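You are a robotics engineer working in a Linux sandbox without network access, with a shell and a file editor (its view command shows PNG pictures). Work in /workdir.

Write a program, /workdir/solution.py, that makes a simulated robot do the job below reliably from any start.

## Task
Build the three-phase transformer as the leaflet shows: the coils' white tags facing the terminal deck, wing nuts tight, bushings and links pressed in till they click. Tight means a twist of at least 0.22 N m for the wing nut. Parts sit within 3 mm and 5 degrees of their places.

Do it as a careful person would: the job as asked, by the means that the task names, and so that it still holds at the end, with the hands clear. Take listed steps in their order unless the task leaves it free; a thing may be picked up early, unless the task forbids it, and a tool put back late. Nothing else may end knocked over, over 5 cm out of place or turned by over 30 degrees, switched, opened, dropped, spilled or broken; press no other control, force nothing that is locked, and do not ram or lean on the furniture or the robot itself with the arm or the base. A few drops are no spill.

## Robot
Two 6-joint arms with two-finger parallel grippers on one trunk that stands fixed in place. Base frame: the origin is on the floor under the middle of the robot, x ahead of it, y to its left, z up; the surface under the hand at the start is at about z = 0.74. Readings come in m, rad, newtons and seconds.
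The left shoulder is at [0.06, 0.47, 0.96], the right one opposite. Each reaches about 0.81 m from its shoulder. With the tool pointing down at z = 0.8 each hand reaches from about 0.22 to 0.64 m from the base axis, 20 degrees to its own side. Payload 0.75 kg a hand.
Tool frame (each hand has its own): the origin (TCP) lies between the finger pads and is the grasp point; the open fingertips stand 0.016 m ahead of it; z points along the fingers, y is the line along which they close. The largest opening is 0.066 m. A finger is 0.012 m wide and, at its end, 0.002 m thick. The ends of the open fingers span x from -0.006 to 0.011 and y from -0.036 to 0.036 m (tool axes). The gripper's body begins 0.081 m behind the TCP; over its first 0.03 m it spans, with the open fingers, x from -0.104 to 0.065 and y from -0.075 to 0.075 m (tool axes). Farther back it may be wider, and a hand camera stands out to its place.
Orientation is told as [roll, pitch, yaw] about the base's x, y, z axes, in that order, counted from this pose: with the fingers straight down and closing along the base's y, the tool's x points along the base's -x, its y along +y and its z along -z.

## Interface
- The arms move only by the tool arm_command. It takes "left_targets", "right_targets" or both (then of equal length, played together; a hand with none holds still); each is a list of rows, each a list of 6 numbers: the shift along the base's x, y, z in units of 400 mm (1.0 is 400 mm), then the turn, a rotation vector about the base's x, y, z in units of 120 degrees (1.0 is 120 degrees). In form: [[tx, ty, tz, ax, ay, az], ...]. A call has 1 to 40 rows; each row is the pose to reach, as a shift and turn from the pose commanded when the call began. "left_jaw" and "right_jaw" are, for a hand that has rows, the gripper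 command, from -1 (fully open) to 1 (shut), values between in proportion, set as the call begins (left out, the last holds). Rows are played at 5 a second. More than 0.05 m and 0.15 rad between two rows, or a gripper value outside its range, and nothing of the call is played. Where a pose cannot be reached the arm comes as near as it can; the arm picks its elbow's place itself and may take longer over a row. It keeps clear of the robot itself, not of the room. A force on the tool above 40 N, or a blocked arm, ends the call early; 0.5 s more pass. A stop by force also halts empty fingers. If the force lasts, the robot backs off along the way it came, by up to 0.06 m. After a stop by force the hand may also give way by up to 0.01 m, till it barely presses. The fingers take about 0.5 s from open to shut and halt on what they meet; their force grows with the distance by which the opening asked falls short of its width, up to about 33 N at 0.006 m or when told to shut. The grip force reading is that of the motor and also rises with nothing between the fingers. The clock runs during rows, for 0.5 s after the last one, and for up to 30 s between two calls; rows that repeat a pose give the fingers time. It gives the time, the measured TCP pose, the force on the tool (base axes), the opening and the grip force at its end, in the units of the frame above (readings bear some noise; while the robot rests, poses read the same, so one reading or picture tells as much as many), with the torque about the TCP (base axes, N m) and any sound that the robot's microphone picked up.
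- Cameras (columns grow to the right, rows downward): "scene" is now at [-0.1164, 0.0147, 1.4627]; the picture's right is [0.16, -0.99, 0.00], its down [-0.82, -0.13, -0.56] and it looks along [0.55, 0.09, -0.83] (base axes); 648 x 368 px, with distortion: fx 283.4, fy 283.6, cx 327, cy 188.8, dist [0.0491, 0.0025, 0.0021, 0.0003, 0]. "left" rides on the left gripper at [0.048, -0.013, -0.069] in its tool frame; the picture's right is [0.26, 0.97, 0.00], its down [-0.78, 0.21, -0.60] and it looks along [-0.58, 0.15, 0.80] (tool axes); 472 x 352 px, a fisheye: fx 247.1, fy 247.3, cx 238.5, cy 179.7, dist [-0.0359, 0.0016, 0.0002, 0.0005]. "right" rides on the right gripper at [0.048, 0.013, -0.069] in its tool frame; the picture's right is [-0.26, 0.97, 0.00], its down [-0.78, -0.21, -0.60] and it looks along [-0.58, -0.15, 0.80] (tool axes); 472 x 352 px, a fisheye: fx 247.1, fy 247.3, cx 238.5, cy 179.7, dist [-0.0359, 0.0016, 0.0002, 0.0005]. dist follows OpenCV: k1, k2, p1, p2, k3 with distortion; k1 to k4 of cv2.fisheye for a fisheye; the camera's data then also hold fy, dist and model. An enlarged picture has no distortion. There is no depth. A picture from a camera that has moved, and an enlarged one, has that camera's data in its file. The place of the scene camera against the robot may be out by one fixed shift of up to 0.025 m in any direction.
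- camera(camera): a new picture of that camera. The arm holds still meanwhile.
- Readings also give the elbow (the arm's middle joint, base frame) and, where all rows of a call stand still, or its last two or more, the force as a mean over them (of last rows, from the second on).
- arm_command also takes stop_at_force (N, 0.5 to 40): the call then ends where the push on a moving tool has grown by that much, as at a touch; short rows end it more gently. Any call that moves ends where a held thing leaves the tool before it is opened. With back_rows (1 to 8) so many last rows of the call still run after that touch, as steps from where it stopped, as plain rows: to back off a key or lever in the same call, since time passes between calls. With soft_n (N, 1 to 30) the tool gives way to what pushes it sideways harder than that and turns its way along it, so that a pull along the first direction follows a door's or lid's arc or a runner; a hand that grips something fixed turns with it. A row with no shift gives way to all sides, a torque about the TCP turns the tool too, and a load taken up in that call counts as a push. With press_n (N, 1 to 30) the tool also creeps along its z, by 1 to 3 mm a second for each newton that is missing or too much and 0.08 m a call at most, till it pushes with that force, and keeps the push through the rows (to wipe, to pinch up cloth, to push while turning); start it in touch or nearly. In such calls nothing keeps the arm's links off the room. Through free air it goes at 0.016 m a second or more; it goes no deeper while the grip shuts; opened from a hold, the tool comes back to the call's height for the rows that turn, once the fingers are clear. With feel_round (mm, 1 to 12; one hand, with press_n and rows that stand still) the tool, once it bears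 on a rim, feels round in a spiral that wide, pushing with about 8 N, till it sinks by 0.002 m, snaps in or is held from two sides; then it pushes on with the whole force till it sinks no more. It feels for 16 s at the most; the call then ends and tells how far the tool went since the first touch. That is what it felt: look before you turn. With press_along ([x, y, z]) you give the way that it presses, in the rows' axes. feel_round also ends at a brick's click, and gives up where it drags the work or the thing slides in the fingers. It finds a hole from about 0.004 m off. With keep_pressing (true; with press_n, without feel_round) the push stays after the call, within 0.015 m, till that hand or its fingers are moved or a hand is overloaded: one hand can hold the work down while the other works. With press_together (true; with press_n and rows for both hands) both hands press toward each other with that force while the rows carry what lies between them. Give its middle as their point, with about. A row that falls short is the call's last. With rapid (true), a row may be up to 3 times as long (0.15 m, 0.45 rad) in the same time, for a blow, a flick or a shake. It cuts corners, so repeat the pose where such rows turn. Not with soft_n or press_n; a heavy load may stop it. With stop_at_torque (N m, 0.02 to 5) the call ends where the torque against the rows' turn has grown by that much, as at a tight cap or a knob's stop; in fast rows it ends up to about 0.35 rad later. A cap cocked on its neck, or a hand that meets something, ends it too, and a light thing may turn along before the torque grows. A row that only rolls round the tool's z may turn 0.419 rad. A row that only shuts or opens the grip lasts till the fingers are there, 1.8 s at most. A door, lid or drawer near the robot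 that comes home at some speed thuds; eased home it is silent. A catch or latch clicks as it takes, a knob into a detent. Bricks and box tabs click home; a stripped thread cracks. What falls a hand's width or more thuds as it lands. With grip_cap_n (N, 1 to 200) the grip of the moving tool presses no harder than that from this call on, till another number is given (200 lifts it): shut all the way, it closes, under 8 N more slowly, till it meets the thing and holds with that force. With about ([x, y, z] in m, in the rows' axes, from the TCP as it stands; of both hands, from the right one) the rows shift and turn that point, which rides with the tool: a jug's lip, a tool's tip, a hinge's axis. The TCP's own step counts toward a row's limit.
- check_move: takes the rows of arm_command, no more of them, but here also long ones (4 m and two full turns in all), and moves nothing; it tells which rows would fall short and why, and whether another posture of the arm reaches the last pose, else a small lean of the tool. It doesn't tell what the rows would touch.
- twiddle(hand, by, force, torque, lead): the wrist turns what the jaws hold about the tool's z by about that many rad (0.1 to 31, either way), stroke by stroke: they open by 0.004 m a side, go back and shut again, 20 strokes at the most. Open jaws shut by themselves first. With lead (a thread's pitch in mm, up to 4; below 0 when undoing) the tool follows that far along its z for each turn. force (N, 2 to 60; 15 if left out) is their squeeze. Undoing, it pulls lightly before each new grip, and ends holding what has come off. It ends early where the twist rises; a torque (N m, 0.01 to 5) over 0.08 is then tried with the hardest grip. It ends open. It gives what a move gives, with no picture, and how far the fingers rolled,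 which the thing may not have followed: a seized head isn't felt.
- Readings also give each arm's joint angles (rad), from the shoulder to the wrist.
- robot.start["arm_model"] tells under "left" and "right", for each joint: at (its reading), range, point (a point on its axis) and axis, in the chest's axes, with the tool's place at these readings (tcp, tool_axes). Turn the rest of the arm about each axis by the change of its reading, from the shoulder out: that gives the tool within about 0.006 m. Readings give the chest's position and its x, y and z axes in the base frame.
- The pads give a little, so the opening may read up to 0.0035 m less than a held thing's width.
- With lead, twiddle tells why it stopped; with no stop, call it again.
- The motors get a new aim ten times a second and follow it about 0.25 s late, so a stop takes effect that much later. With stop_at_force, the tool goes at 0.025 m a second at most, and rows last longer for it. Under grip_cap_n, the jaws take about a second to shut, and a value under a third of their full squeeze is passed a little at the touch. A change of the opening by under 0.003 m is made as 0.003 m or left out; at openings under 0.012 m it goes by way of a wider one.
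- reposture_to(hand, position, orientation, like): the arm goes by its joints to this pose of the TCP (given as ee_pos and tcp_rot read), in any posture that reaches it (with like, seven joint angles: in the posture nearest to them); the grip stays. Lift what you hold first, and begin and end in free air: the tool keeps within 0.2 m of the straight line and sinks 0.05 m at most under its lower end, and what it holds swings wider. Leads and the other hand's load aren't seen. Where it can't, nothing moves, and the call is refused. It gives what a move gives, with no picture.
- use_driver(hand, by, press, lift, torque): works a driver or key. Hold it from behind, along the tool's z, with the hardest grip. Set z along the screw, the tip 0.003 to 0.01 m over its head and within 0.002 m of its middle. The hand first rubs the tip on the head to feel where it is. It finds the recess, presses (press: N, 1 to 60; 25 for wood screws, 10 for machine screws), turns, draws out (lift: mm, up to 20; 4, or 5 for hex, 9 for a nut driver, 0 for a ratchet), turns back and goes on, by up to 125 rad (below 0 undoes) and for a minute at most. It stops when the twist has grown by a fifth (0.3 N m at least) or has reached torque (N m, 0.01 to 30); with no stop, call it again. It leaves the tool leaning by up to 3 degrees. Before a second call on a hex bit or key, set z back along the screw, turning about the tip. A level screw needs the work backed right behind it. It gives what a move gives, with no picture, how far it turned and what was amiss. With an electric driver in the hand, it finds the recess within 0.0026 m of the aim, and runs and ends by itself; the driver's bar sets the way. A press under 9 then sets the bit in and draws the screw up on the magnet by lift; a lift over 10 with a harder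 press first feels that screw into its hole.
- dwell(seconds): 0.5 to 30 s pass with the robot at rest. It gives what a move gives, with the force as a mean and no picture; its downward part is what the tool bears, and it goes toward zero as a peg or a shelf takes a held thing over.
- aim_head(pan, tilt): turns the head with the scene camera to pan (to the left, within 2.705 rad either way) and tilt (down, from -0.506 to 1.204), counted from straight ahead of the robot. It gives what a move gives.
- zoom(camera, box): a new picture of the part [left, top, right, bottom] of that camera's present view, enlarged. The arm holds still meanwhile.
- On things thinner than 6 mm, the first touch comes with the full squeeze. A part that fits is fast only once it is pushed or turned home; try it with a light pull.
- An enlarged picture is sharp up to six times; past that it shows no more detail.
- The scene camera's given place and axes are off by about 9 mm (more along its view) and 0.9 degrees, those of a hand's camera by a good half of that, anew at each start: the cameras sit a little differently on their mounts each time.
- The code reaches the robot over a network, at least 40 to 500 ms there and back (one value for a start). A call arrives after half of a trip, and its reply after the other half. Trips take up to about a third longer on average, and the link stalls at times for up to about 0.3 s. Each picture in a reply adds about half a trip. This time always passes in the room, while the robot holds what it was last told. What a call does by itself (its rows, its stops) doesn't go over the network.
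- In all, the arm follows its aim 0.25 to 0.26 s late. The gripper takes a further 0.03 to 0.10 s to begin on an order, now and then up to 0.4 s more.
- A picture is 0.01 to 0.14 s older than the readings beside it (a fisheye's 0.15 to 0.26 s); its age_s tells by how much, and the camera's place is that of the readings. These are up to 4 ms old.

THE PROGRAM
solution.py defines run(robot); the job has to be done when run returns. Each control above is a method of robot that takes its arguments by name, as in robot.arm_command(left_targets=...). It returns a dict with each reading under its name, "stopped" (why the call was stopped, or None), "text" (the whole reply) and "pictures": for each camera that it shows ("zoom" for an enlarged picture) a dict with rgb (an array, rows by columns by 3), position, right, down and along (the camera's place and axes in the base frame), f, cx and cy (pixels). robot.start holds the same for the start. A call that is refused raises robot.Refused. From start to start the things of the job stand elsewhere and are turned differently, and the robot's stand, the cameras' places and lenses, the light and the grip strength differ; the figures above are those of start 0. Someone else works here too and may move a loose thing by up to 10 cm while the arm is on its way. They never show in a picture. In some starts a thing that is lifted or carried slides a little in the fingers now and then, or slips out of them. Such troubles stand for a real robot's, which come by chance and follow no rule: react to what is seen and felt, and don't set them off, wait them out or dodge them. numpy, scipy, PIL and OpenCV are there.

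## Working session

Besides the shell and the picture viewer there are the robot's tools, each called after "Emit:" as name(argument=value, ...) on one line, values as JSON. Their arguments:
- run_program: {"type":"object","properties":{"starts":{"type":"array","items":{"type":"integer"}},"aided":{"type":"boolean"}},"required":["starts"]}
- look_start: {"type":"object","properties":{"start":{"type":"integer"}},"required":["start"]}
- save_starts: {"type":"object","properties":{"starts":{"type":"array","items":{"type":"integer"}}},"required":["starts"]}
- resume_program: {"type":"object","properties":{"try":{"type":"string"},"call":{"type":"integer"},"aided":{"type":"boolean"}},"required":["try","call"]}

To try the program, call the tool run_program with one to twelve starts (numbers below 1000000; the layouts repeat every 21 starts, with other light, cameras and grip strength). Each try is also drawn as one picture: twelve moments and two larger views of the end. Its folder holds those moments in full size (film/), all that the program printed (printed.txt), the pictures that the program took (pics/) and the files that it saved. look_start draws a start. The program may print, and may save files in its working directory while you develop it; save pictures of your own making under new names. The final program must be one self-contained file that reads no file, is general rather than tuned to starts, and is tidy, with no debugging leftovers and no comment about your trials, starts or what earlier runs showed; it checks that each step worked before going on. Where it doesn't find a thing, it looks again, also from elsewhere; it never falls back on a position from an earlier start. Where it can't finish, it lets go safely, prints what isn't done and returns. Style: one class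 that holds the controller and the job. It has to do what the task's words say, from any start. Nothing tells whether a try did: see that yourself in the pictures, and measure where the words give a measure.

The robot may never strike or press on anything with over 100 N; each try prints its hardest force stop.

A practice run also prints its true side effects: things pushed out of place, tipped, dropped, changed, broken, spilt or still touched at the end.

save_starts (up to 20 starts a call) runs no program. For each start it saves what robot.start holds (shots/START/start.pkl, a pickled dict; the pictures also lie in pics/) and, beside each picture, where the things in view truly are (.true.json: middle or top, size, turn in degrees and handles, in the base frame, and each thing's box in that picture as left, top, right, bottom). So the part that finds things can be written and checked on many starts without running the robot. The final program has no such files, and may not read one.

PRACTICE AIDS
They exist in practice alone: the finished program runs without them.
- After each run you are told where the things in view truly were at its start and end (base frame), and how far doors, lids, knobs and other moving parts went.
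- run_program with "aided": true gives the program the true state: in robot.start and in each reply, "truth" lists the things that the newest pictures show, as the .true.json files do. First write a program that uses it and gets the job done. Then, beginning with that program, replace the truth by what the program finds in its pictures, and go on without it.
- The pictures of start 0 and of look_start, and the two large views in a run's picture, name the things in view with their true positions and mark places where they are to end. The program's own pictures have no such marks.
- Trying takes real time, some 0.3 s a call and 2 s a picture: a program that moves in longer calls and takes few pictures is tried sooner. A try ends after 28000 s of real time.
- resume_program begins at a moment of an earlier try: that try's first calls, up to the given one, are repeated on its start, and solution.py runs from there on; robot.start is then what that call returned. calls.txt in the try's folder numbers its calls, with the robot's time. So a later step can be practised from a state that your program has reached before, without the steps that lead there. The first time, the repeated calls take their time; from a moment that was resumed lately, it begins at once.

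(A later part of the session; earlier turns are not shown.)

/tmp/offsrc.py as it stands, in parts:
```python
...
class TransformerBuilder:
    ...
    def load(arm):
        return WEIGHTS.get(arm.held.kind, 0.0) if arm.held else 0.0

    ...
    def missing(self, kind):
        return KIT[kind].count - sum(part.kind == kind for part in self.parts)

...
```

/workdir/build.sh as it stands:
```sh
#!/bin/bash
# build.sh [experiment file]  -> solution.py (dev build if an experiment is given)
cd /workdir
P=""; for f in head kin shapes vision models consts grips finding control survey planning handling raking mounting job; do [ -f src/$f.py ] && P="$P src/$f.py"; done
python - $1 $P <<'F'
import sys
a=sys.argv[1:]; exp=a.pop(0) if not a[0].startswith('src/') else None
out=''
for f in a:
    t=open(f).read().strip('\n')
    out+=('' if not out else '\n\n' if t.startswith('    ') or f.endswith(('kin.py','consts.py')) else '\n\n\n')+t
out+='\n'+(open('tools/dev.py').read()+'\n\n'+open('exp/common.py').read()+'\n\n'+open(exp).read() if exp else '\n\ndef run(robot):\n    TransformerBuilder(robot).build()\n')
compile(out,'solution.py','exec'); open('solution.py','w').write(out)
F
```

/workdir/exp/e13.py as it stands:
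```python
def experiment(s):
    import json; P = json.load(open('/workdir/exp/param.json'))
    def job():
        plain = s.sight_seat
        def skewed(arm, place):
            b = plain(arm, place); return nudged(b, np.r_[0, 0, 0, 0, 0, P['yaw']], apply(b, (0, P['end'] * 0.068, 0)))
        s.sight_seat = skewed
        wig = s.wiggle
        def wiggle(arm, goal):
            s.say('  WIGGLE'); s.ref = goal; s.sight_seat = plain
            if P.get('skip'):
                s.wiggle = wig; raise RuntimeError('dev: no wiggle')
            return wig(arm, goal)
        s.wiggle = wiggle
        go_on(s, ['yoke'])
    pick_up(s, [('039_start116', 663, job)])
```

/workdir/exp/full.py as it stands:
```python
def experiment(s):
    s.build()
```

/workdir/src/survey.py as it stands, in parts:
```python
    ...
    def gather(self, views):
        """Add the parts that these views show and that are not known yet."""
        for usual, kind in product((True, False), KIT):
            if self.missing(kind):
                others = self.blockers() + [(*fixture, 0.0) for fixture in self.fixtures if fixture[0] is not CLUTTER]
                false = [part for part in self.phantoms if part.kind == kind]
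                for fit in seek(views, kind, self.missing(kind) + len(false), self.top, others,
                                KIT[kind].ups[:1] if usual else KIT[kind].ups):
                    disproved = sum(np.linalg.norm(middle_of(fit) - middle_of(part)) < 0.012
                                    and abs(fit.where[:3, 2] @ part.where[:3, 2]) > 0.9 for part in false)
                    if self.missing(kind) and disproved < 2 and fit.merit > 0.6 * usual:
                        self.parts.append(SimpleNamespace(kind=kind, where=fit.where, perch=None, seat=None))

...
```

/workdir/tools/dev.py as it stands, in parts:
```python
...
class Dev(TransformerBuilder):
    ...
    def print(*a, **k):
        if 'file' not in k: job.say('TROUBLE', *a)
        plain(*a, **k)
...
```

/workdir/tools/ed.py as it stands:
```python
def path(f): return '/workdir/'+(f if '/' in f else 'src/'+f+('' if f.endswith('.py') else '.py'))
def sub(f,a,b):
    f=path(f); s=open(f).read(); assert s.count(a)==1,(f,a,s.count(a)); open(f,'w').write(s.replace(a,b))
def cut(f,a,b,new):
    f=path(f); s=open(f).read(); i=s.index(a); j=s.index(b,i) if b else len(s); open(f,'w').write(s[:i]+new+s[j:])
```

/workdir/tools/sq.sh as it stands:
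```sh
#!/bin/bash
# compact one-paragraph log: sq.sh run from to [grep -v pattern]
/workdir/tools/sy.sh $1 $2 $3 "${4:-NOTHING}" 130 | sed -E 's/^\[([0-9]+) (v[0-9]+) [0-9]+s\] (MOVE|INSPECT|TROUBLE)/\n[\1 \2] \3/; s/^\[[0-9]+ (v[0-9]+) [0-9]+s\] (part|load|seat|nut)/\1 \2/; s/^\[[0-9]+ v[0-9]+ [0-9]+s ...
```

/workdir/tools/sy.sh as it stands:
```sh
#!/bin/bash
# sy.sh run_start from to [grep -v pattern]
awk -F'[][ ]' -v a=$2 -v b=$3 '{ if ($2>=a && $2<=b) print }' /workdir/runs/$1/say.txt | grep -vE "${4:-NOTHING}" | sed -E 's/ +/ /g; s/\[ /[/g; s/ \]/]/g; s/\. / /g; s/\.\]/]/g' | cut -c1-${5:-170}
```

```bash
cd /workdir/tools && cat > e_.py <<'EOF'
from ed import *
sub('survey','''                    if self.missing(kind) and disproved < 2 and fit.merit > 0.6 * usual:''','''                    if self.missing(kind) and fit.merit > 0.6 * (usual or disproved > 1):''')
EOF
python e_.py; cat > s23.py <<'EOF'
import glob,pickle,re,numpy as np
for d in sorted(glob.glob('/workdir/runs/0[23]*_start*/')):
    try: say=open(d+'say.txt').read()
    except: continue
    ev=re.findall(r'\[(\d+) v\d+ \d+s\] TROUBLE (\w+): the part slipped',say)
    if not ev: continue
    L=pickle.load(open(d+'log.pkl','rb')); out=[]
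    for n,kind in ev:
        n=int(n); e=L[n-1]; hand='left' if 'left_targets' in e['args'] else 'right'
        shut=[x for x in L[:n] if x['args'].get(hand+'_jaw')==1.0][-1]
        p=np.array(e['reply'][hand+'_ee_pos']); p0=np.array(shut['reply'][hand+'_ee_pos'])
        out.append(f"{kind} {e['reply']['time']-shut['reply']['time']:.0f}s d{np.linalg.norm((p-p0)[:2])*1000:.0f} z{(p[2]-0.74)*1000:.0f}")
    print(d.split('/')[-2],'; '.join(out))
EOF
python s23.py | cut -c1-220
```

```text
022_start8 inner 2s d1 z90; inner 6s d110 z118
023_start0 inner 4s d13 z174
023_start4 yoke 2s d16 z57
023_start8 yellow 6s d111 z174
025_start0 yellow 3s d1 z96
026_start0 yellow 4s d12 z172; red 2s d8 z79
026_start8 inner 2s d1 z90; green 2s d2 z91
027_start0 yellow 7s d344 z207; yellow 6s d225 z85
031_start9 yoke 3s d2 z66; nut 23s d305 z157; bushing 7s d68 z66
032_start10 green 4s d13 z166
033_start14 inner 2s d1 z99
033_start15 yoke 1s d5 z52
033_start17 nut 3s d7 z160
033_start20 inner 8s d229 z134; green 2s d2 z93
034_start0 red 6s d74 z118
034_start14 bushing 2s d2 z42
036_start35 inner 5s d117 z232
036_start36 inner 3s d1 z50
036_start39 yellow 4s d15 z161; yellow 4s d1 z96; nut 23s d280 z159
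036_start40 nut 16s d226 z164; nut 6s d7 z166; nut 4s d22 z154
036_start42 red 2s d1 z49
037_start82 red 2s d1 z111
038_start60 yoke 2s d3 z60; nut 16s d264 z158
039_start105 inner 2s d1 z97; nut 19s d350 z161
039_start109 red 2s d1 z84
039_start110 ring 4s d109 z57; green 2s d2 z99; yoke 2s d4 z57
039_start113 link 4s d16 z168; nut 1s d2 z47; nut 22s d190 z157; link 2s d2 z56
```

```bash
cd /workdir && for r in 039_start105 039_start113 038_start60 036_start39; do echo "== $r"; grep -B5 -A6 "TROUBLE nut: the part slipped" runs/$r/say.txt | tail -12 | cut -c1-150; done
```

```text
== 039_start105
[590 v198 1271s]    seat 0.56/11 [ 0.3 -0.4 -0.3] [-0.   0.  -0.1]
[591 v198 1274s]      glide True err [ 0.8 -2.  -2.1] [-1.  4. -7.] F [0. 0. 0.] w 34.7
[592 v198 1275s]      glide True err [ 0.  -0.6  2.6] [-10. -10.   7.] F [ 3.  2. -4.] w 34.7
[593 v198 1276s]      glide True err [-0.1 -0.6  1.6] [ 7.  2. -1.] F [1. 0. 4.] w 34.2
[594 v198 1279s]    robot: arm_command ['stopped in row 7 (right hand): the held thing left the tool; the commanded pose is now the measured one'] sto
[594 v198 1279s] TROUBLE nut: the part slipped out of the fingers
[596 v198 1282s]      glide True err [ 2.2 -3.4 -5.3] [1. 6. 1.] F [ 4.  4. -3.] w 29.1
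[599 v199 1293s] INSPECT nut False 0.79 [-0.  -0.2  5.7] [-0.3  0.  35.2] []
[607 v207 1293s] SURVEY missing []
[607 v207 1293s] checkpoint nut on
[607 v207 1293s]    sweep right 96 ['h90t50', 'h42t50', 'h-6t50']
[610 v207 1312s]      glide True err [ 0.9  0.8 -0.2] [ 2. -4.  1.] F [-3. -3.  1.] w 48.2
== 039_start113
[889 v236 1647s]    load True 0.85 4 [0.2 0.  0.2] [ 1.7 -0.6  1.3]
[890 v237 1647s]    seat 0.50/7 [ 0.  -0.  -0.7] [ 0.1  0.  -0. ]
[891 v237 1649s]      glide True err [-0.2 -1.8 -2.4] [-9. -1.  2.] F [-3. -2.  2.] w 34.4
[892 v237 1650s]      glide True err [ 0.1 -0.2 -0.5] [ 2.  6. -3.] F [ 0.  1. -4.] w 34.4
[893 v237 1652s]    robot: arm_command ['stopped in row 4 (right hand): the held thing left the tool; the commanded pose is now the measured one'] sto
[893 v237 1652s] TROUBLE nut: the part slipped out of the fingers
[895 v237 1656s]      glide True err [ 0.4  0.2 -3.9] [2. 2. 1.] F [ 4.  4. -2.] w 30.8
[898 v238 1666s] INSPECT nut False 0.85 [-0.2 -0.1  5.8] [ 0.2 -0.2 48.9] []
[906 v246 1666s] SURVEY missing []
[906 v246 1666s] checkpoint nut on
[906 v246 1666s]    sweep right 108 ['h94t45', 'h40t45', 'h-14t45']
[909 v246 1679s]      glide True err [0.2 0.1 0.3] [-3. -1.  1.] F [ 0. -0.  2.] w 47.9
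== 038_start60
[1094 v280 2074s]    seat 0.72/135 [-2.2 -2.9 -2.8] [-0.1  0.  -0.3]
[1095 v280 2076s]      glide True err [ 1.3 -1.9  0.5] [-3.  1. -2.] F [0. 0. 1.] w 34.2
[1096 v280 2078s]      glide True err [-0.2 -0.6 -1.6] [-7.  2. -1.] F [-0. -1.  2.] w 34.2
[1097 v280 2079s]      glide True err [1.1 1.6 4.3] [ 3. -9.  4.] F [1. 1. 2.] w 34.2
[1097 v280 2079s]     press from 9.8
[1098 v280 2080s] TROUBLE nut: the part slipped out of the fingers
[1100 v280 2084s]      glide True err [0.8 0.1 0.7] [ 4. -1.  1.] F [ 3.  2. -2.] w 28.8
[1102 v281 2093s] INSPECT nut False 0.85 [ 0.  -0.   5.5] [ 0.3 -0.1 25.9] []
[1110 v289 2093s] SURVEY missing []
[1110 v289 2093s] checkpoint nut on
[1110 v289 2093s]    sweep right 144 ['h104t30', 'h32t30', 'h-40t30']
[1113 v289 2107s]      glide True err [-1.4 -2.3 -3.7] [-18.   5.   2.] F [-0. -0.  2.] w 47.7
== 036_start39
[947 v253 1641s]      glide True err [-1.7  3.2  2.2] [19. -1. -6.] F [1. 3. 4.] w 18.7
[947 v253 1641s]     press from 7.7
[948 v253 1642s]        push 3 [-1.6  3.   7.7] [17.  1. -6.] F [2. 4. 5.] w 18.7
[949 v253 1643s]        push 6 [-1.5  3.1  7.5] [21.  4. -8.] F [3. 4. 7.] w 18.7
[951 v253 1645s]     press True to 7.4
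[952 v253 1649s] TROUBLE nut: the part slipped out of the fingers
[954 v253 1652s]      glide True err [ 0.1 -0.7 -2.9] [-3.  0. -1.] F [2. 2. 1.] w 18.7
[963 v261 1659s] SURVEY missing []
[963 v261 1659s] MOVE nut right rough 1.2 [ 444. -391.  748.] h48t5 h-87t5 [351.  18. 748.] w31 a-12 M7.2/12.2
[966 v262 1672s]    part nut 0.27/55 [ 1.6 -4.9 -0.2] [ 6.5 -9.5 -0.9]
[966 v262 1672s] TROUBLE look round nut
[967 v263 1672s] TROUBLE nut: the part is not where it was thought to be
```

```bash
cd /workdir && ./build.sh exp/full.py && python -c "import ast;ast.parse(open('solution.py').read())"
```

```text
(no output)
```

Emit:
run_program(starts=[117,118,119,120,121,122,123,124,125,130,132,137])

```text
start 117: the program ran to its end; ended at 2610 s after 1208 calls; force stops 0; side effects: none; picture: runs/044_start117/film.png
truly, at the start (base frame, m): end ring middle [0.321, 0.141, 0.745], turned -18.0 degrees; inner coil middle [0.469, 0.218, 0.772], turned 12.0 degrees; yellow outer coil middle [0.554, 0.287, 0.768], turned -21.0 degrees; end ring middle [0.567, 0.168, 0.745], turned -120.0 degrees; inner coil middle [0.363, 0.045, 0.772], turned -56.0 degrees; green outer coil middle [0.493, 0.466, 0.768], turned -20.0 degrees; end ring middle [0.687, 0.305, 0.745], turned 55.0 degrees; inner coil middle [0.316, 0.24, 0.772], turned 33.0 degrees; red outer coil middle [0.618, 0.495, 0.768], turned 159.0 degrees; top yoke middle [0.618, -0.325, 0.75], turned -30.0 degrees; plug-in bushing middle [0.337, -0.326, 0.753], turned 32.0 degrees; plug-in bushing middle [0.618, -0.18, 0.753], turned -175.0 degrees; plug-in bushing middle [0.364, -0.477, 0.753], turned -62.0 degrees; wing nut middle [0.466, -0.353, 0.748], turned -119.0 degrees; star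 link middle [0.429, -0.205, 0.751], turned -171.0 degrees; wing nut middle [0.368, -0.151, 0.748], turned 73.0 degrees
truly, at the end (base frame, m): end ring middle [0.57, 0.02, 0.779], turned 163.0 degrees; inner coil middle [0.569, 0.088, 0.817], turned 131.0 degrees; yellow outer coil middle [0.569, 0.087, 0.813], turned -89.0 degrees; end ring middle [0.57, -0.048, 0.779], turned 179.0 degrees; inner coil middle [0.57, -0.048, 0.817], turned -36.0 degrees; green outer coil middle [0.569, 0.02, 0.813], turned -90.0 degrees; end ring middle [0.57, 0.088, 0.779], turned 26.0 degrees; inner coil middle [0.569, 0.02, 0.817], turned -117.0 degrees; red outer coil middle [0.57, -0.048, 0.813], turned -91.0 degrees; top yoke middle [0.571, 0.019, 0.862], turned 90.0 degrees; plug-in bushing middle [0.337, -0.326, 0.753], turned 32.0 degrees; plug-in bushing middle [0.618, -0.18, 0.753], turned -175.0 degrees; plug-in bushing middle [0.364, -0.477, 0.753], turned -62.0 degrees; wing nut middle [0.604, 0.055, 0.763], turned -93.0 degrees; star link middle [0.429, -0.205, 0.751], turned -171.0 degrees; wing nut middle [0.57, 0.088, 0.884], turned 133.0 degrees
yoke: the part does not sit right in the fingers
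nut: the nut is not on its stud
nut: no part is within reach
nut: no part is within reach
nut: no part is within reach
nut: no part is within reach
nut: the part is not where it was thought to be
nut: no part is within reach
Stopped: dev: enough tries
Not done: nut, bushing, bushing, bushing, link, link

start 118: the program ran to its end; ended at 2013 s after 820 calls; force stops 0; side effects: none; picture: runs/044_start118/film.png
truly, at the start (base frame, m): end ring middle [0.373, -0.047, 0.745], turned 47.0 degrees; inner coil middle [0.757, 0.386, 0.772], turned -14.0 degrees; yellow outer coil middle [0.637, 0.115, 0.768], turned 59.0 degrees; end ring middle [0.403, 0.251, 0.745], turned 69.0 degrees; inner coil middle [0.385, 0.131, 0.772], turned 132.0 degrees; green outer coil middle [0.538, 0.282, 0.768], turned -164.0 degrees; end ring middle [0.407, 0.442, 0.745], turned -165.0 degrees; inner coil middle [0.359, 0.356, 0.772], turned 10.0 degrees; red outer coil middle [0.642, -0.007, 0.768], turned 68.0 degrees; top yoke middle [0.607, -0.222, 0.75], turned -93.0 degrees; plug-in bushing middle [0.57, -0.361, 0.753], turned 63.0 degrees; plug-in bushing middle [0.63, -0.077, 0.753], turned -24.0 degrees; plug-in bushing middle [0.405, -0.161, 0.753], turned -10.0 degrees; wing nut middle [0.696, -0.243, 0.748], turned -90.0 degrees; star link middle [0.57, -0.481, 0.747], turned -110.0 degrees; wing nut middle [0.34, -0.422, 0.748], turned -48.0 degrees
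truly, at the end (base frame, m): end ring middle [0.57, 0.02, 0.779], turned 78.0 degrees; inner coil middle [0.57, -0.048, 0.817], turned -47.0 degrees; yellow outer coil middle [0.57, 0.087, 0.813], turned -90.0 degrees; end ring middle [0.57, 0.087, 0.779], turned 160.0 degrees; inner coil middle [0.57, 0.088, 0.817], turned -5.0 degrees; green outer coil middle [0.57, 0.021, 0.813], turned -90.0 degrees; end ring middle [0.571, -0.048, 0.779], turned 57.0 degrees; inner coil middle [0.57, 0.02, 0.817], turned 174.0 degrees; red outer coil middle [0.643, -0.096, 0.78], turned 75.0 degrees; top yoke middle [0.483, -0.188, 0.75], turned -93.0 degrees; plug-in bushing middle [0.57, -0.361, 0.753], turned 63.0 degrees; plug-in bushing middle [0.343, -0.26, 0.753], turned 12.0 degrees; plug-in bushing middle [0.405, -0.161, 0.753], turned -10.0 degrees; wing nut middle [0.696, -0.243, 0.748], turned -90.0 degrees; star link middle [0.57, -0.481, 0.747], turned -110.0 degrees; wing nut middle [0.34, -0.422, 0.748], turned -48.0 degrees
red: the part is not where it was thought to be
red: the part is not where it was thought to be
red: the part is not where it was thought to be
red: the part is not where it was thought to be
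red: the part is not where it was thought to be
red: the part is not where it was thought to be
red: no part is within reach
red: the part is not where it was thought to be
Stopped: dev: enough tries
Not done: red, yoke, nut, nut, bushing, bushing, bushing, link, link

start 119: the program ran to its end; ended at 2274 s after 1218 calls; force stops 0; side effects: none; picture: runs/044_start119/film.png
truly, at the start (base frame, m): end ring middle [0.355, 0.118, 0.745], turned 44.0 degrees; inner coil middle [0.481, 0.103, 0.772], turned -75.0 degrees; yellow outer coil middle [0.496, 0.27, 0.768], turned 132.0 degrees; end ring middle [0.359, -0.001, 0.745], turned 115.0 degrees; inner coil middle [0.515, 0.173, 0.772], turned -104.0 degrees; green outer coil middle [0.747, 0.281, 0.768], turned -125.0 degrees; end ring middle [0.296, 0.262, 0.745], turned 11.0 degrees; inner coil middle [0.626, 0.182, 0.772], turned -166.0 degrees; red outer coil middle [0.635, -0.067, 0.768], turned -149.0 degrees; top yoke middle [0.6, -0.393, 0.75], turned 20.0 degrees; plug-in bushing middle [0.365, -0.446, 0.753], turned 37.0 degrees; plug-in bushing middle [0.637, -0.178, 0.753], turned -67.0 degrees; plug-in bushing middle [0.604, -0.306, 0.753], turned 114.0 degrees; wing nut middle [0.377, -0.108, 0.748], turned -4.0 degrees; star link middle [0.379, -0.229, 0.747], turned 9.0 degrees; wing nut middle [0.366, -0.286, 0.748], turned -147.0 degrees
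truly, at the end (base frame, m): end ring middle [0.57, -0.013, 0.779], turned -106.0 degrees; inner coil middle [0.57, -0.013, 0.817], turned -13.0 degrees; yellow outer coil middle [0.57, -0.012, 0.813], turned -91.0 degrees; end ring middle [0.57, -0.08, 0.779], turned -20.0 degrees; inner coil middle [0.57, -0.08, 0.817], turned 105.0 degrees; green outer coil middle [0.569, -0.08, 0.813], turned -89.0 degrees; end ring middle [0.57, -0.149, 0.779], turned 26.0 degrees; inner coil middle [0.57, -0.149, 0.817], turned 42.0 degrees; red outer coil middle [0.57, -0.149, 0.813], turned -90.0 degrees; top yoke middle [0.57, -0.08, 0.862], turned 90.0 degrees; plug-in bushing middle [0.506, -0.148, 0.789], turned -180.0 degrees; plug-in bushing middle [0.506, -0.08, 0.789], turned 162.0 degrees; plug-in bushing middle [0.506, -0.012, 0.789], turned 166.0 degrees; wing nut middle [0.57, -0.148, 0.884], turned 86.0 degrees; star link middle [0.472, -0.046, 0.78], turned 91.0 degrees; wing nut middle [0.57, -0.012, 0.884], turned 101.0 degrees
The transformer is built.

start 120: the program ran to its end; ended at 2935 s after 1317 calls; force stops 0; side effects: none; picture: runs/044_start120/film.png
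truly, at the start (base frame, m): end ring middle [0.395, -0.02, 0.745], turned -108.0 degrees; inner coil middle [0.541, 0.203, 0.772], turned 144.0 degrees; yellow outer coil middle [0.693, 0.208, 0.768], turned -28.0 degrees; end ring middle [0.457, 0.373, 0.745], turned -20.0 degrees; inner coil middle [0.279, 0.205, 0.772], turned -151.0 degrees; green outer coil middle [0.302, 0.059, 0.768], turned -133.0 degrees; end ring middle [0.699, 0.351, 0.745], turned 162.0 degrees; inner coil middle [0.646, 0.025, 0.772], turned 60.0 degrees; red outer coil middle [0.6, 0.121, 0.768], turned -111.0 degrees; top yoke middle [0.645, -0.425, 0.75], turned -81.0 degrees; plug-in bushing middle [0.415, -0.265, 0.753], turned -165.0 degrees; plug-in bushing middle [0.558, -0.462, 0.753], turned -178.0 degrees; plug-in bushing middle [0.331, -0.161, 0.753], turned 103.0 degrees; wing nut middle [0.648, -0.116, 0.748], turned 113.0 degrees; star link middle [0.394, -0.124, 0.747], turned 123.0 degrees; wing nut middle [0.572, -0.264, 0.748], turned -64.0 degrees
truly, at the end (base frame, m): end ring middle [0.57, -0.08, 0.779], turned -137.0 degrees; inner coil middle [0.569, -0.081, 0.817], turned -35.0 degrees; yellow outer coil middle [0.57, -0.013, 0.813], turned -89.0 degrees; end ring middle [0.57, -0.013, 0.779], turned 41.0 degrees; inner coil middle [0.57, -0.013, 0.817], turned 15.0 degrees; green outer coil middle [0.569, -0.08, 0.813], turned -92.0 degrees; end ring middle [0.57, -0.148, 0.779], turned -16.0 degrees; inner coil middle [0.57, -0.148, 0.817], turned -76.0 degrees; red outer coil middle [0.57, -0.148, 0.813], turned -91.0 degrees; top yoke middle [0.57, -0.081, 0.862], turned 90.0 degrees; plug-in bushing middle [0.506, -0.08, 0.789], turned 154.0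 degrees; plug-in bushing middle [0.506, -0.148, 0.789], turned -105.0 degrees; plug-in bushing middle [0.506, -0.012, 0.789], turned -168.0 degrees; wing nut middle [0.57, -0.012, 0.884], turned 97.0 degrees; star link middle [0.472, -0.046, 0.78], turned 89.0 degrees; wing nut middle [0.57, -0.148, 0.884], turned 85.0 degrees
yoke: the grip is not sound
The transformer is built.

start 121: the program ran to its end; ended at 2083 s after 1120 calls; force stops 0; side effects: none; picture: runs/044_start121/film.png
truly, at the start (base frame, m): end ring middle [0.271, 0.099, 0.745], turned 118.0 degrees; inner coil middle [0.389, 0.094, 0.772], turned -102.0 degrees; yellow outer coil middle [0.475, 0.207, 0.768], turned -154.0 degrees; end ring middle [0.366, 0.414, 0.745], turned 119.0 degrees; inner coil middle [0.468, 0.302, 0.772], turned 123.0 degrees; green outer coil middle [0.621, 0.219, 0.768], turned -111.0 degrees; end ring middle [0.586, 0.405, 0.745], turned 85.0 degrees; inner coil middle [0.701, 0.421, 0.772], turned 114.0 degrees; red outer coil middle [0.335, -0.076, 0.768], turned 45.0 degrees; top yoke middle [0.626, -0.373, 0.75], turned -99.0 degrees; plug-in bushing middle [0.487, -0.221, 0.753], turned -80.0 degrees; plug-in bushing middle [0.563, -0.211, 0.753], turned 18.0 degrees; plug-in bushing middle [0.524, -0.306, 0.753], turned 148.0 degrees; wing nut middle [0.366, -0.272, 0.748], turned 95.0 degrees; star link middle [0.415, -0.019, 0.747], turned -166.0 degrees; wing nut middle [0.443, -0.485, 0.748], turned -41.0 degrees
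truly, at the end (base frame, m): end ring middle [0.57, -0.03, 0.779], turned 13.0 degrees; inner coil middle [0.57, -0.03, 0.817], turned -117.0 degrees; yellow outer coil middle [0.57, 0.039, 0.813], turned -91.0 degrees; end ring middle [0.571, -0.098, 0.779], turned 104.0 degrees; inner coil middle [0.57, 0.039, 0.817], turned -102.0 degrees; green outer coil middle [0.571, -0.03, 0.813], turned -90.0 degrees; end ring middle [0.571, 0.038, 0.779], turned -66.0 degrees; inner coil middle [0.57, -0.099, 0.817], turned -120.0 degrees; red outer coil middle [0.57, -0.098, 0.813], turned -91.0 degrees; top yoke middle [0.57, -0.031, 0.862], turned -90.0 degrees; plug-in bushing middle [0.506, 0.038, 0.789], turned -152.0 degrees; plug-in bushing middle [0.506, -0.098, 0.789], turned 150.0 degrees; plug-in bushing middle [0.506, -0.03, 0.789], turned 167.0 degrees; wing nut middle [0.57, 0.038, 0.884], turned 114.0 degrees; star link middle [0.472, 0.004, 0.78], turned 89.0 degrees; wing nut middle [0.57, -0.098, 0.884], turned 35.0 degrees
The transformer is built.

start 122: the program ran to its end; ended at 1903 s after 1103 calls; force stops 0; side effects: none; picture: runs/044_start122/film.png
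truly, at the start (base frame, m): end ring middle [0.354, 0.008, 0.745], turned 44.0 degrees; inner coil middle [0.407, -0.077, 0.772], turned -155.0 degrees; yellow outer coil middle [0.648, 0.37, 0.768], turned 142.0 degrees; end ring middle [0.316, 0.141, 0.745], turned -1.0 degrees; inner coil middle [0.692, 0.184, 0.772], turned -148.0 degrees; green outer coil middle [0.631, 0.056, 0.768], turned -33.0 degrees; end ring middle [0.395, 0.126, 0.745], turned 176.0 degrees; inner coil middle [0.478, 0.106, 0.772], turned -108.0 degrees; red outer coil middle [0.537, 0.389, 0.768], turned -170.0 degrees; top yoke middle [0.452, -0.234, 0.75], turned 111.0 degrees; plug-in bushing middle [0.653, -0.207, 0.753], turned 177.0 degrees; plug-in bushing middle [0.621, -0.286, 0.753], turned -160.0 degrees; plug-in bushing middle [0.618, -0.426, 0.753], turned -37.0 degrees; wing nut middle [0.529, -0.3, 0.748], turned -54.0 degrees; star link middle [0.53, -0.543, 0.747], turned -108.0 degrees; wing nut middle [0.514, -0.41, 0.748], turned 165.0 degrees
truly, at the end (base frame, m): end ring middle [0.57, -0.148, 0.779], turned 89.0 degrees; inner coil middle [0.57, -0.08, 0.817], turned -95.0 degrees; yellow outer coil middle [0.57, -0.012, 0.813], turned -89.0 degrees; end ring middle [0.569, -0.012, 0.779], turned 119.0 degrees; inner coil middle [0.57, -0.148, 0.817], turned 144.0 degrees; green outer coil middle [0.57, -0.081, 0.813], turned -90.0 degrees; end ring middle [0.57, -0.08, 0.779], turned 147.0 degrees; inner coil middle [0.57, -0.011, 0.817], turned -33.0 degrees; red outer coil middle [0.57, -0.148, 0.813], turned -91.0 degrees; top yoke middle [0.57, -0.08, 0.862], turned 90.0 degrees; plug-in bushing middle [0.506, -0.148, 0.789], turned 162.0 degrees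; plug-in bushing middle [0.506, -0.012, 0.789], turned -168.0 degrees; plug-in bushing middle [0.506, -0.08, 0.789], turned 137.0 degrees; wing nut middle [0.57, -0.148, 0.884], turned -180.0 degrees; star link middle [0.472, -0.114, 0.78], turned 91.0 degrees; wing nut middle [0.57, -0.012, 0.884], turned 91.0 degrees
nut: the part slipped out of the fingers
The transformer is built.

start 123: the program ran to its end; ended at 2404 s after 1437 calls; force stops 1, the hardest at 40 N; side effects: none; picture: runs/044_start123/film.png
truly, at the start (base frame, m): end ring middle [0.39, 0.021, 0.745], turned 91.0 degrees; inner coil middle [0.467, 0.403, 0.772], turned 60.0 degrees; yellow outer coil middle [0.586, 0.195, 0.768], turned 115.0 degrees; end ring middle [0.3, 0.276, 0.745], turned -79.0 degrees; inner coil middle [0.695, 0.272, 0.772], turned 71.0 degrees; green outer coil middle [0.778, 0.357, 0.768], turned 44.0 degrees; end ring middle [0.553, 0.389, 0.745], turned -66.0 degrees; inner coil middle [0.368, 0.13, 0.772], turned 121.0 degrees; red outer coil middle [0.641, -0.02, 0.768], turned 88.0 degrees; top yoke middle [0.532, -0.325, 0.75], turned 92.0 degrees; plug-in bushing middle [0.6, -0.322, 0.753], turned 69.0 degrees; plug-in bushing middle [0.368, -0.089, 0.753], turned -4.0 degrees; plug-in bushing middle [0.587, -0.469, 0.753], turned -11.0 degrees; wing nut middle [0.295, -0.211, 0.748], turned 98.0 degrees; star link middle [0.426, -0.24, 0.747], turned -47.0 degrees; wing nut middle [0.666, -0.381, 0.748], turned 3.0 degrees
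truly, at the end (base frame, m): end ring middle [0.57, -0.08, 0.779], turned 90.0 degrees; inner coil middle [0.57, -0.013, 0.817], turned -127.0 degrees; yellow outer coil middle [0.571, -0.013, 0.813], turned -94.0 degrees; end ring middle [0.57, -0.148, 0.779], turned -120.0 degrees; inner coil middle [0.571, -0.148, 0.817], turned -34.0 degrees; green outer coil middle [0.57, -0.08, 0.813], turned -90.0 degrees; end ring middle [0.571, -0.013, 0.779], turned 126.0 degrees; inner coil middle [0.57, -0.08, 0.817], turned 91.0 degrees; red outer coil middle [0.571, -0.149, 0.813], turned -89.0 degrees; top yoke middle [0.57, -0.08, 0.862], turned 90.0 degrees; plug-in bushing middle [0.506, -0.08, 0.789], turned 165.0 degrees; plug-in bushing middle [0.506, -0.012, 0.789], turned 161.0 degrees; plug-in bushing middle [0.506, -0.148, 0.789], turned 179.0 degrees; wing nut middle [0.57, -0.012, 0.884], turned 106.0 degrees; star link middle [0.472, -0.114, 0.78], turned 90.0 degrees; wing nut middle [0.57, -0.148, 0.884], turned -165.0 degrees
yellow: the part does not sit right
link: the part does not go in
The transformer is built.

start 124: the program ran to its end; ended at 2631 s after 1575 calls; force stops 2, the hardest at 50 N; side effects: none; picture: runs/044_start124/film.png
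truly, at the start (base frame, m): end ring middle [0.517, 0.188, 0.745], turned 161.0 degrees; inner coil middle [0.642, 0.024, 0.772], turned 161.0 degrees; yellow outer coil middle [0.588, 0.433, 0.768], turned -39.0 degrees; end ring middle [0.357, 0.453, 0.745], turned 38.0 degrees; inner coil middle [0.421, 0.008, 0.772], turned -33.0 degrees; green outer coil middle [0.644, 0.301, 0.768], turned -102.0 degrees; end ring middle [0.348, 0.143, 0.745], turned -41.0 degrees; inner coil middle [0.49, 0.289, 0.772], turned 110.0 degrees; red outer coil middle [0.623, 0.144, 0.768], turned -88.0 degrees; top yoke middle [0.754, -0.327, 0.75], turned 164.0 degrees; plug-in bushing middle [0.366, -0.084, 0.753], turned 163.0 degrees; plug-in bushing middle [0.32, -0.182, 0.753], turned -116.0 degrees; plug-in bushing middle [0.412, -0.503, 0.753], turned -178.0 degrees; wing nut middle [0.557, -0.258, 0.748], turned -19.0 degrees; star link middle [0.639, -0.324, 0.747], turned 88.0 degrees; wing nut middle [0.586, -0.193, 0.748], turned 104.0 degrees
truly, at the end (base frame, m): end ring middle [0.57, -0.098, 0.779], turned -96.0 degrees; inner coil middle [0.57, -0.099, 0.817], turned 36.0 degrees; yellow outer coil middle [0.569, 0.038, 0.813], turned -90.0 degrees; end ring middle [0.57, 0.037, 0.779], turned 67.0 degrees; inner coil middle [0.57, -0.031, 0.817], turned -125.0 degrees; green outer coil middle [0.569, -0.031, 0.813], turned -91.0 degrees; end ring middle [0.57, -0.031, 0.779], turned -130.0 degrees; inner coil middle [0.57, 0.038, 0.817], turned 6.0 degrees; red outer coil middle [0.569, -0.099, 0.813], turned -90.0 degrees; top yoke middle [0.57, -0.031, 0.862], turned -90.0 degrees; plug-in bushing middle [0.506, -0.098, 0.789], turned 178.0 degrees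; plug-in bushing middle [0.506, -0.03, 0.789], turned 149.0 degrees; plug-in bushing middle [0.506, 0.038, 0.789], turned -123.0 degrees; wing nut middle [0.57, 0.038, 0.884], turned 92.0 degrees; star link middle [0.472, 0.004, 0.78], turned 91.0 degrees; wing nut middle [0.57, -0.098, 0.884], turned 162.0 degrees
yoke: the part does not sit right in the fingers
The transformer is built.

start 125: the program ran to its end; ended at 1690 s after 852 calls; force stops 0; side effects: none; picture: runs/044_start125/film.png
truly, at the start (base frame, m): end ring middle [0.563, 0.387, 0.745], turned 21.0 degrees; inner coil middle [0.405, -0.016, 0.772], turned 129.0 degrees; yellow outer coil middle [0.751, 0.196, 0.768], turned -108.0 degrees; end ring middle [0.34, 0.082, 0.745], turned 179.0 degrees; inner coil middle [0.658, 0.239, 0.772], turned 91.0 degrees; green outer coil middle [0.554, 0.239, 0.768], turned -9.0 degrees; end ring middle [0.378, 0.231, 0.745], turned 2.0 degrees; inner coil middle [0.243, 0.209, 0.772], turned 134.0 degrees; red outer coil middle [0.625, 0.122, 0.768], turned -120.0 degrees; top yoke middle [0.648, -0.376, 0.75], turned -28.0 degrees; plug-in bushing middle [0.328, -0.504, 0.753], turned -101.0 degrees; plug-in bushing middle [0.465, -0.287, 0.753], turned 46.0 degrees; plug-in bushing middle [0.645, -0.277, 0.753], turned -161.0 degrees; wing nut middle [0.577, -0.252, 0.748], turned -111.0 degrees; star link middle [0.525, -0.464, 0.747], turned 158.0 degrees; wing nut middle [0.382, -0.314, 0.748], turned 168.0 degrees
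truly, at the end (base frame, m): end ring middle [0.57, -0.148, 0.779], turned 2.0 degrees; inner coil middle [0.57, -0.081, 0.817], turned 160.0 degrees; yellow outer coil middle [0.569, -0.01, 0.813], turned -92.0 degrees; end ring middle [0.57, -0.08, 0.779], turned 169.0 degrees; inner coil middle [0.57, -0.148, 0.817], turned -1.0 degrees; green outer coil middle [0.57, -0.082, 0.813], turned -89.0 degrees; end ring middle [0.57, -0.012, 0.779], turned 93.0 degrees; inner coil middle [0.57, -0.012, 0.817], turned -36.0 degrees; red outer coil middle [0.571, -0.148, 0.813], turned -90.0 degrees; top yoke middle [0.569, -0.081, 0.862], turned 90.0 degrees; plug-in bushing middle [0.328, -0.504, 0.753], turned -101.0 degrees; plug-in bushing middle [0.465, -0.287, 0.753], turned 46.0 degrees; plug-in bushing middle [0.645, -0.277, 0.753], turned -161.0 degrees; star link middle [0.525, -0.464, 0.747], turned 158.0 degrees; wing nut middle [0.57, -0.012, 0.884], turned 106.0 degrees; star link middle [0.38, -0.208, 0.747], turned 72.0 degrees
nut: the hand did not rise
nut: no part is within reach
nut: no part is within reach
nut: no part is within reach
nut: no part is within reach
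nut: no part is within reach
nut: no part is within reach
Stopped: dev: enough tries
Not done: nut, bushing, bushing, bushing, link, link

start 130: the program ran to its end; ended at 793 s after 403 calls; force stops 0; side effects: none; picture: runs/044_start130/film.png
truly, at the start (base frame, m): end ring middle [0.44, 0.093, 0.745], turned -150.0 degrees; inner coil middle [0.453, -0.081, 0.772], turned 79.0 degrees; yellow outer coil middle [0.674, 0.218, 0.768], turned -146.0 degrees; end ring middle [0.315, 0.119, 0.745], turned 127.0 degrees; inner coil middle [0.452, 0.333, 0.772], turned -89.0 degrees; green outer coil middle [0.588, 0.452, 0.768], turned -163.0 degrees; end ring middle [0.571, 0.242, 0.745], turned -138.0 degrees; inner coil middle [0.528, 0.146, 0.772], turned -151.0 degrees; red outer coil middle [0.447, -0.003, 0.768], turned 102.0 degrees; top yoke middle [0.694, -0.216, 0.75], turned 100.0 degrees; plug-in bushing middle [0.527, -0.257, 0.753], turned 136.0 degrees; plug-in bushing middle [0.546, -0.5, 0.753], turned 86.0 degrees; plug-in bushing middle [0.475, -0.182, 0.753], turned -65.0 degrees; wing nut middle [0.614, -0.324, 0.748], turned -141.0 degrees; star link middle [0.458, -0.439, 0.747], turned 19.0 degrees; wing nut middle [0.403, -0.307, 0.748], turned 117.0 degrees
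truly, at the end (base frame, m): end ring middle [0.62, -0.098, 0.779], turned -90.0 degrees; inner coil middle [0.62, -0.03, 0.817], turned -20.0 degrees; yellow outer coil middle [0.619, 0.037, 0.813], turned -90.0 degrees; end ring middle [0.62, -0.03, 0.779], turned 24.0 degrees; inner coil middle [0.619, 0.038, 0.817], turned 14.0 degrees; green outer coil middle [0.621, -0.031, 0.813], turned -90.0 degrees; end ring middle [0.621, 0.038, 0.779], turned -79.0 degrees; inner coil middle [0.62, -0.098, 0.817], turned 46.0 degrees; red outer coil middle [0.621, -0.098, 0.813], turned -89.0 degrees; top yoke middle [0.671, -0.245, 0.75], turned 97.0 degrees; plug-in bushing middle [0.527, -0.257, 0.753], turned 136.0 degrees; plug-in bushing middle [0.546, -0.5, 0.753], turned 86.0 degrees; plug-in bushing middle [0.475, -0.182, 0.753], turned -65.0 degrees; wing nut middle [0.614, -0.324, 0.748], turned -141.0 degrees; star link middle [0.458, -0.439, 0.747], turned 19.0 degrees; wing nut middle [0.403, -0.307, 0.748], turned 117.0 degrees
red: the part slipped out of the fingers
yoke: no part is within reach
yoke: no part is within reach
yoke: no part is within reach
yoke: no part is within reach
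yoke: no part is within reach
yoke: no part is within reach
yoke: no part is within reach
Stopped: dev: enough tries
Not done: yoke, nut, nut, bushing, bushing, bushing, link, link

start 132: the program ran to its end; ended at 2421 s after 1417 calls; force stops 0; side effects: none; picture: runs/044_start132/film.png
truly, at the start (base frame, m): end ring middle [0.486, 0.285, 0.745], turned -78.0 degrees; inner coil middle [0.446, 0.203, 0.772], turned -80.0 degrees; yellow outer coil middle [0.58, 0.331, 0.768], turned 9.0 degrees; end ring middle [0.351, 0.214, 0.745], turned -120.0 degrees; inner coil middle [0.686, 0.483, 0.772], turned -142.0 degrees; green outer coil middle [0.769, 0.315, 0.768], turned -158.0 degrees; end ring middle [0.223, 0.289, 0.745], turned -96.0 degrees; inner coil middle [0.473, 0.432, 0.772], turned 119.0 degrees; red outer coil middle [0.368, -0.024, 0.768], turned 92.0 degrees; top yoke middle [0.644, -0.144, 0.75], turned 95.0 degrees; plug-in bushing middle [0.615, 0.179, 0.753], turned 176.0 degrees; plug-in bushing middle [0.511, -0.241, 0.753], turned -117.0 degrees; plug-in bushing middle [0.501, -0.156, 0.753], turned 104.0 degrees; wing nut middle [0.369, 0.056, 0.748], turned 142.0 degrees; star link middle [0.364, -0.237, 0.747], turned -14.0 degrees; wing nut middle [0.669, -0.27, 0.748], turned -26.0 degrees
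truly, at the end (base frame, m): end ring middle [0.57, 0.089, 0.779], turned -79.0 degrees; inner coil middle [0.569, 0.088, 0.817], turned 34.0 degrees; yellow outer coil middle [0.57, 0.087, 0.813], turned -89.0 degrees; end ring middle [0.57, 0.02, 0.779], turned 166.0 degrees; inner coil middle [0.57, -0.048, 0.817], turned -140.0 degrees; green outer coil middle [0.57, 0.021, 0.813], turned -89.0 degrees; end ring middle [0.57, -0.048, 0.779], turned -110.0 degrees; inner coil middle [0.57, 0.021, 0.817], turned -122.0 degrees; red outer coil middle [0.57, -0.048, 0.813], turned -90.0 degrees; top yoke middle [0.57, 0.02, 0.862], turned -90.0 degrees; plug-in bushing middle [0.506, -0.048, 0.789], turned 153.0 degrees; plug-in bushing middle [0.506, 0.088, 0.789], turned -149.0 degrees; plug-in bushing middle [0.506, 0.02, 0.789], turned -165.0 degrees; wing nut middle [0.57, 0.088, 0.884], turned -25.0 degrees; star link middle [0.472, 0.054, 0.78], turned 90.0 degrees; wing nut middle [0.57, -0.048, 0.884], turned 99.0 degrees
green: the part is not where it was thought to be
green: the part slipped out of the fingers
green: the part slipped out of the fingers
The transformer is built.

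start 137: the program ran to its end; ended at 4996 s after 2023 calls; force stops 0; side effects: none; picture: runs/044_start137/film.png
truly, at the start (base frame, m): end ring middle [0.54, 0.207, 0.745], turned -93.0 degrees; inner coil middle [0.351, 0.1, 0.772], turned 173.0 degrees; yellow outer coil middle [0.632, 0.209, 0.768], turned -176.0 degrees; end ring middle [0.702, 0.351, 0.745], turned -131.0 degrees; inner coil middle [0.341, -0.014, 0.772], turned -80.0 degrees; green outer coil middle [0.589, 0.409, 0.768], turned 89.0 degrees; end ring middle [0.273, 0.185, 0.745], turned -171.0 degrees; inner coil middle [0.418, 0.49, 0.772], turned 98.0 degrees; red outer coil middle [0.465, 0.336, 0.768], turned -51.0 degrees; top yoke middle [0.314, -0.293, 0.75], turned -97.0 degrees; plug-in bushing middle [0.55, -0.239, 0.753], turned 126.0 degrees; plug-in bushing middle [0.48, -0.177, 0.753], turned 80.0 degrees; plug-in bushing middle [0.49, -0.436, 0.753], turned 176.0 degrees; wing nut middle [0.621, 0.037, 0.748], turned 56.0 degrees; star link middle [0.419, 0.049, 0.747], turned 114.0 degrees; wing nut middle [0.388, -0.262, 0.748], turned -93.0 degrees
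truly, at the end (base frame, m): end ring middle [0.57, -0.048, 0.779], turned -168.0 degrees; inner coil middle [0.57, 0.088, 0.817], turned 38.0 degrees; yellow outer coil middle [0.569, 0.088, 0.813], turned -90.0 degrees; end ring middle [0.57, 0.088, 0.779], turned 124.0 degrees; inner coil middle [0.57, -0.049, 0.817], turned 173.0 degrees; green outer coil middle [0.57, 0.019, 0.813], turned -92.0 degrees; end ring middle [0.57, 0.02, 0.779], turned -19.0 degrees; inner coil middle [0.57, 0.02, 0.817], turned -113.0 degrees; red outer coil middle [0.57, -0.049, 0.813], turned -91.0 degrees; top yoke middle [0.57, 0.02, 0.862], turned 90.0 degrees; plug-in bushing middle [0.506, 0.02, 0.789], turned -180.0 degrees; plug-in bushing middle [0.519, -0.047, 0.793], turned 163.0 degrees; plug-in bushing middle [0.506, 0.088, 0.789], turned 120.0 degrees; wing nut middle [0.57, -0.048, 0.884], turned -179.0 degrees; star link middle [0.419, 0.049, 0.747], turned 114.0 degrees; wing nut middle [0.57, 0.088, 0.884], turned 111.0 degrees
nut: the part does not sit right in the fingers
nut: the grip is not sound
bushing: the part does not go in
bushing: the part does not sit right in the fingers
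bushing: no part is within reach
bushing: no part is within reach
bushing: the part is not where it was thought to be
bushing: the part is not where it was thought to be
bushing: no part is within reach
bushing: no part is within reach
Stopped: dev: enough tries
Not done: bushing, link, link
```

```bash
cd /workdir; cd tools; grep -n "MOVE yoke" ../runs/044_start130/say.txt | cut -c1-150; ./sq.sh 044_start130 300 350 | cut -c1-1200 | tail -8
```

```text
208:[324 v112 700s] MOVE yoke right slide press 4.8 [ 693. -219.  751.] h3t33F [-25. -43.   0.] w35
g [1.7 -0.3 2.4] [3 2 -2] F [8 5 -3] w65.9; v104 part red 0.64/239 [0.2 -0.1 0.6] [0.2 0.4 -0.1]; g [0.9 0.1 0.3] [2 1 -3] F [7 5 -3] w65.9; shut w 57.2 g 32.9 T [0.08 0 -0.09]; g [-0.5 -0.4 -1] [-3 4 8] F [8 5 -6] w57.2; v105 load True 0.64 8 [-0.9 -0 -0.1] [0.2 -0.5 0.3]; v106 load True 0.58 8 [-0.2 0 -0.4] [0.5 -0.8 0]; g [-2.7 0.5 -4.3] [-13 7 5] F [1 2 -2] w57.2; v107 load True 0.61 8 [-0 0 -0] [0 -0 -0]; v108 seat 0.86/13 [-0.3 0.1 -0.2] [0 0.1 -0]; g [0.3 -0.8 1.1] [8 2 1] F [-7 -5 -2] w57.2; g [-0 -0.9 2.7] [3 -1 -7] F [-0 -0 -1] w57.2; press from 59.7; push 3 [-0.5 -0.7 57.6] [-2 1 -5] F [-1 -3 -2] w57.2; press True to 57.3; g [0.4 -0.7 3.7] [1 -3 -10] F [0 2 -2] w57.2; g [1.8 -0.9 7.7] [-1 -10 -3] F [6 6 -2] w65.9; 
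[321 v109] INSPECT red True 0.8 [0.3 0.4 1.2] [0.3 0.1 0.3] []; 
[322 v110] INSPECT green True 0.71 [0.3 -0.4 1.5] [0.1 0.3 -0.2] []; 
[323 v111] INSPECT yellow True 0.82 [0.2 -0.2 -0.5] [0 0.3 0.3] []; 
[324 v112] INSPECT red True 0.8 [0.3 0.4 1.2] [0.3 0.1 0.3] []; 
[324 v112] MOVE yoke right slide press 4.8 [693 -219 751] h3t33F [-25 -43 0] w35; v113 part yoke 0.76/173 [-1.4 -0.9 1] [-0.2 0.1 -0.1]; g [-0.3 0.1 0.2] [0 -1 -4] F [-5 -3 1] w34.9; v114 part yoke 0.79/117 [2.5 -1.5 -4.2] [0.9 -4.4 0]; g [0.6 0.4 2.5] [-3 -7 1] F [-8 -3 3] w34.9; g [2.8 0.5 4.4] [6 -15 7] F [-2 -0 4] w34.9; push 15.04 [2 -3 -1.1] [-4 -3 8] F [7 3 16] w34.6; push 15.04 [-15.1 -31.9 -0.9] [-5 9 -11] F [7 8 17] w34.6; g [-0.3 -0.8 -2.9] [1 9 -1] F [0 0 -3] w34.9; g [2.4 -3.7 1.7] [5 -9 -4] F [6 2 -2] w34.9; v115 part yoke 0.81/120 [1.3 16.6 2.4] [1.5 -0.4 -2.4]; 
[344 v115] TROUBLE yoke: no part is within reach; g [1.2 2.6 -0] [4 -9 -2] F [6 2 -1] w51.1; 
```

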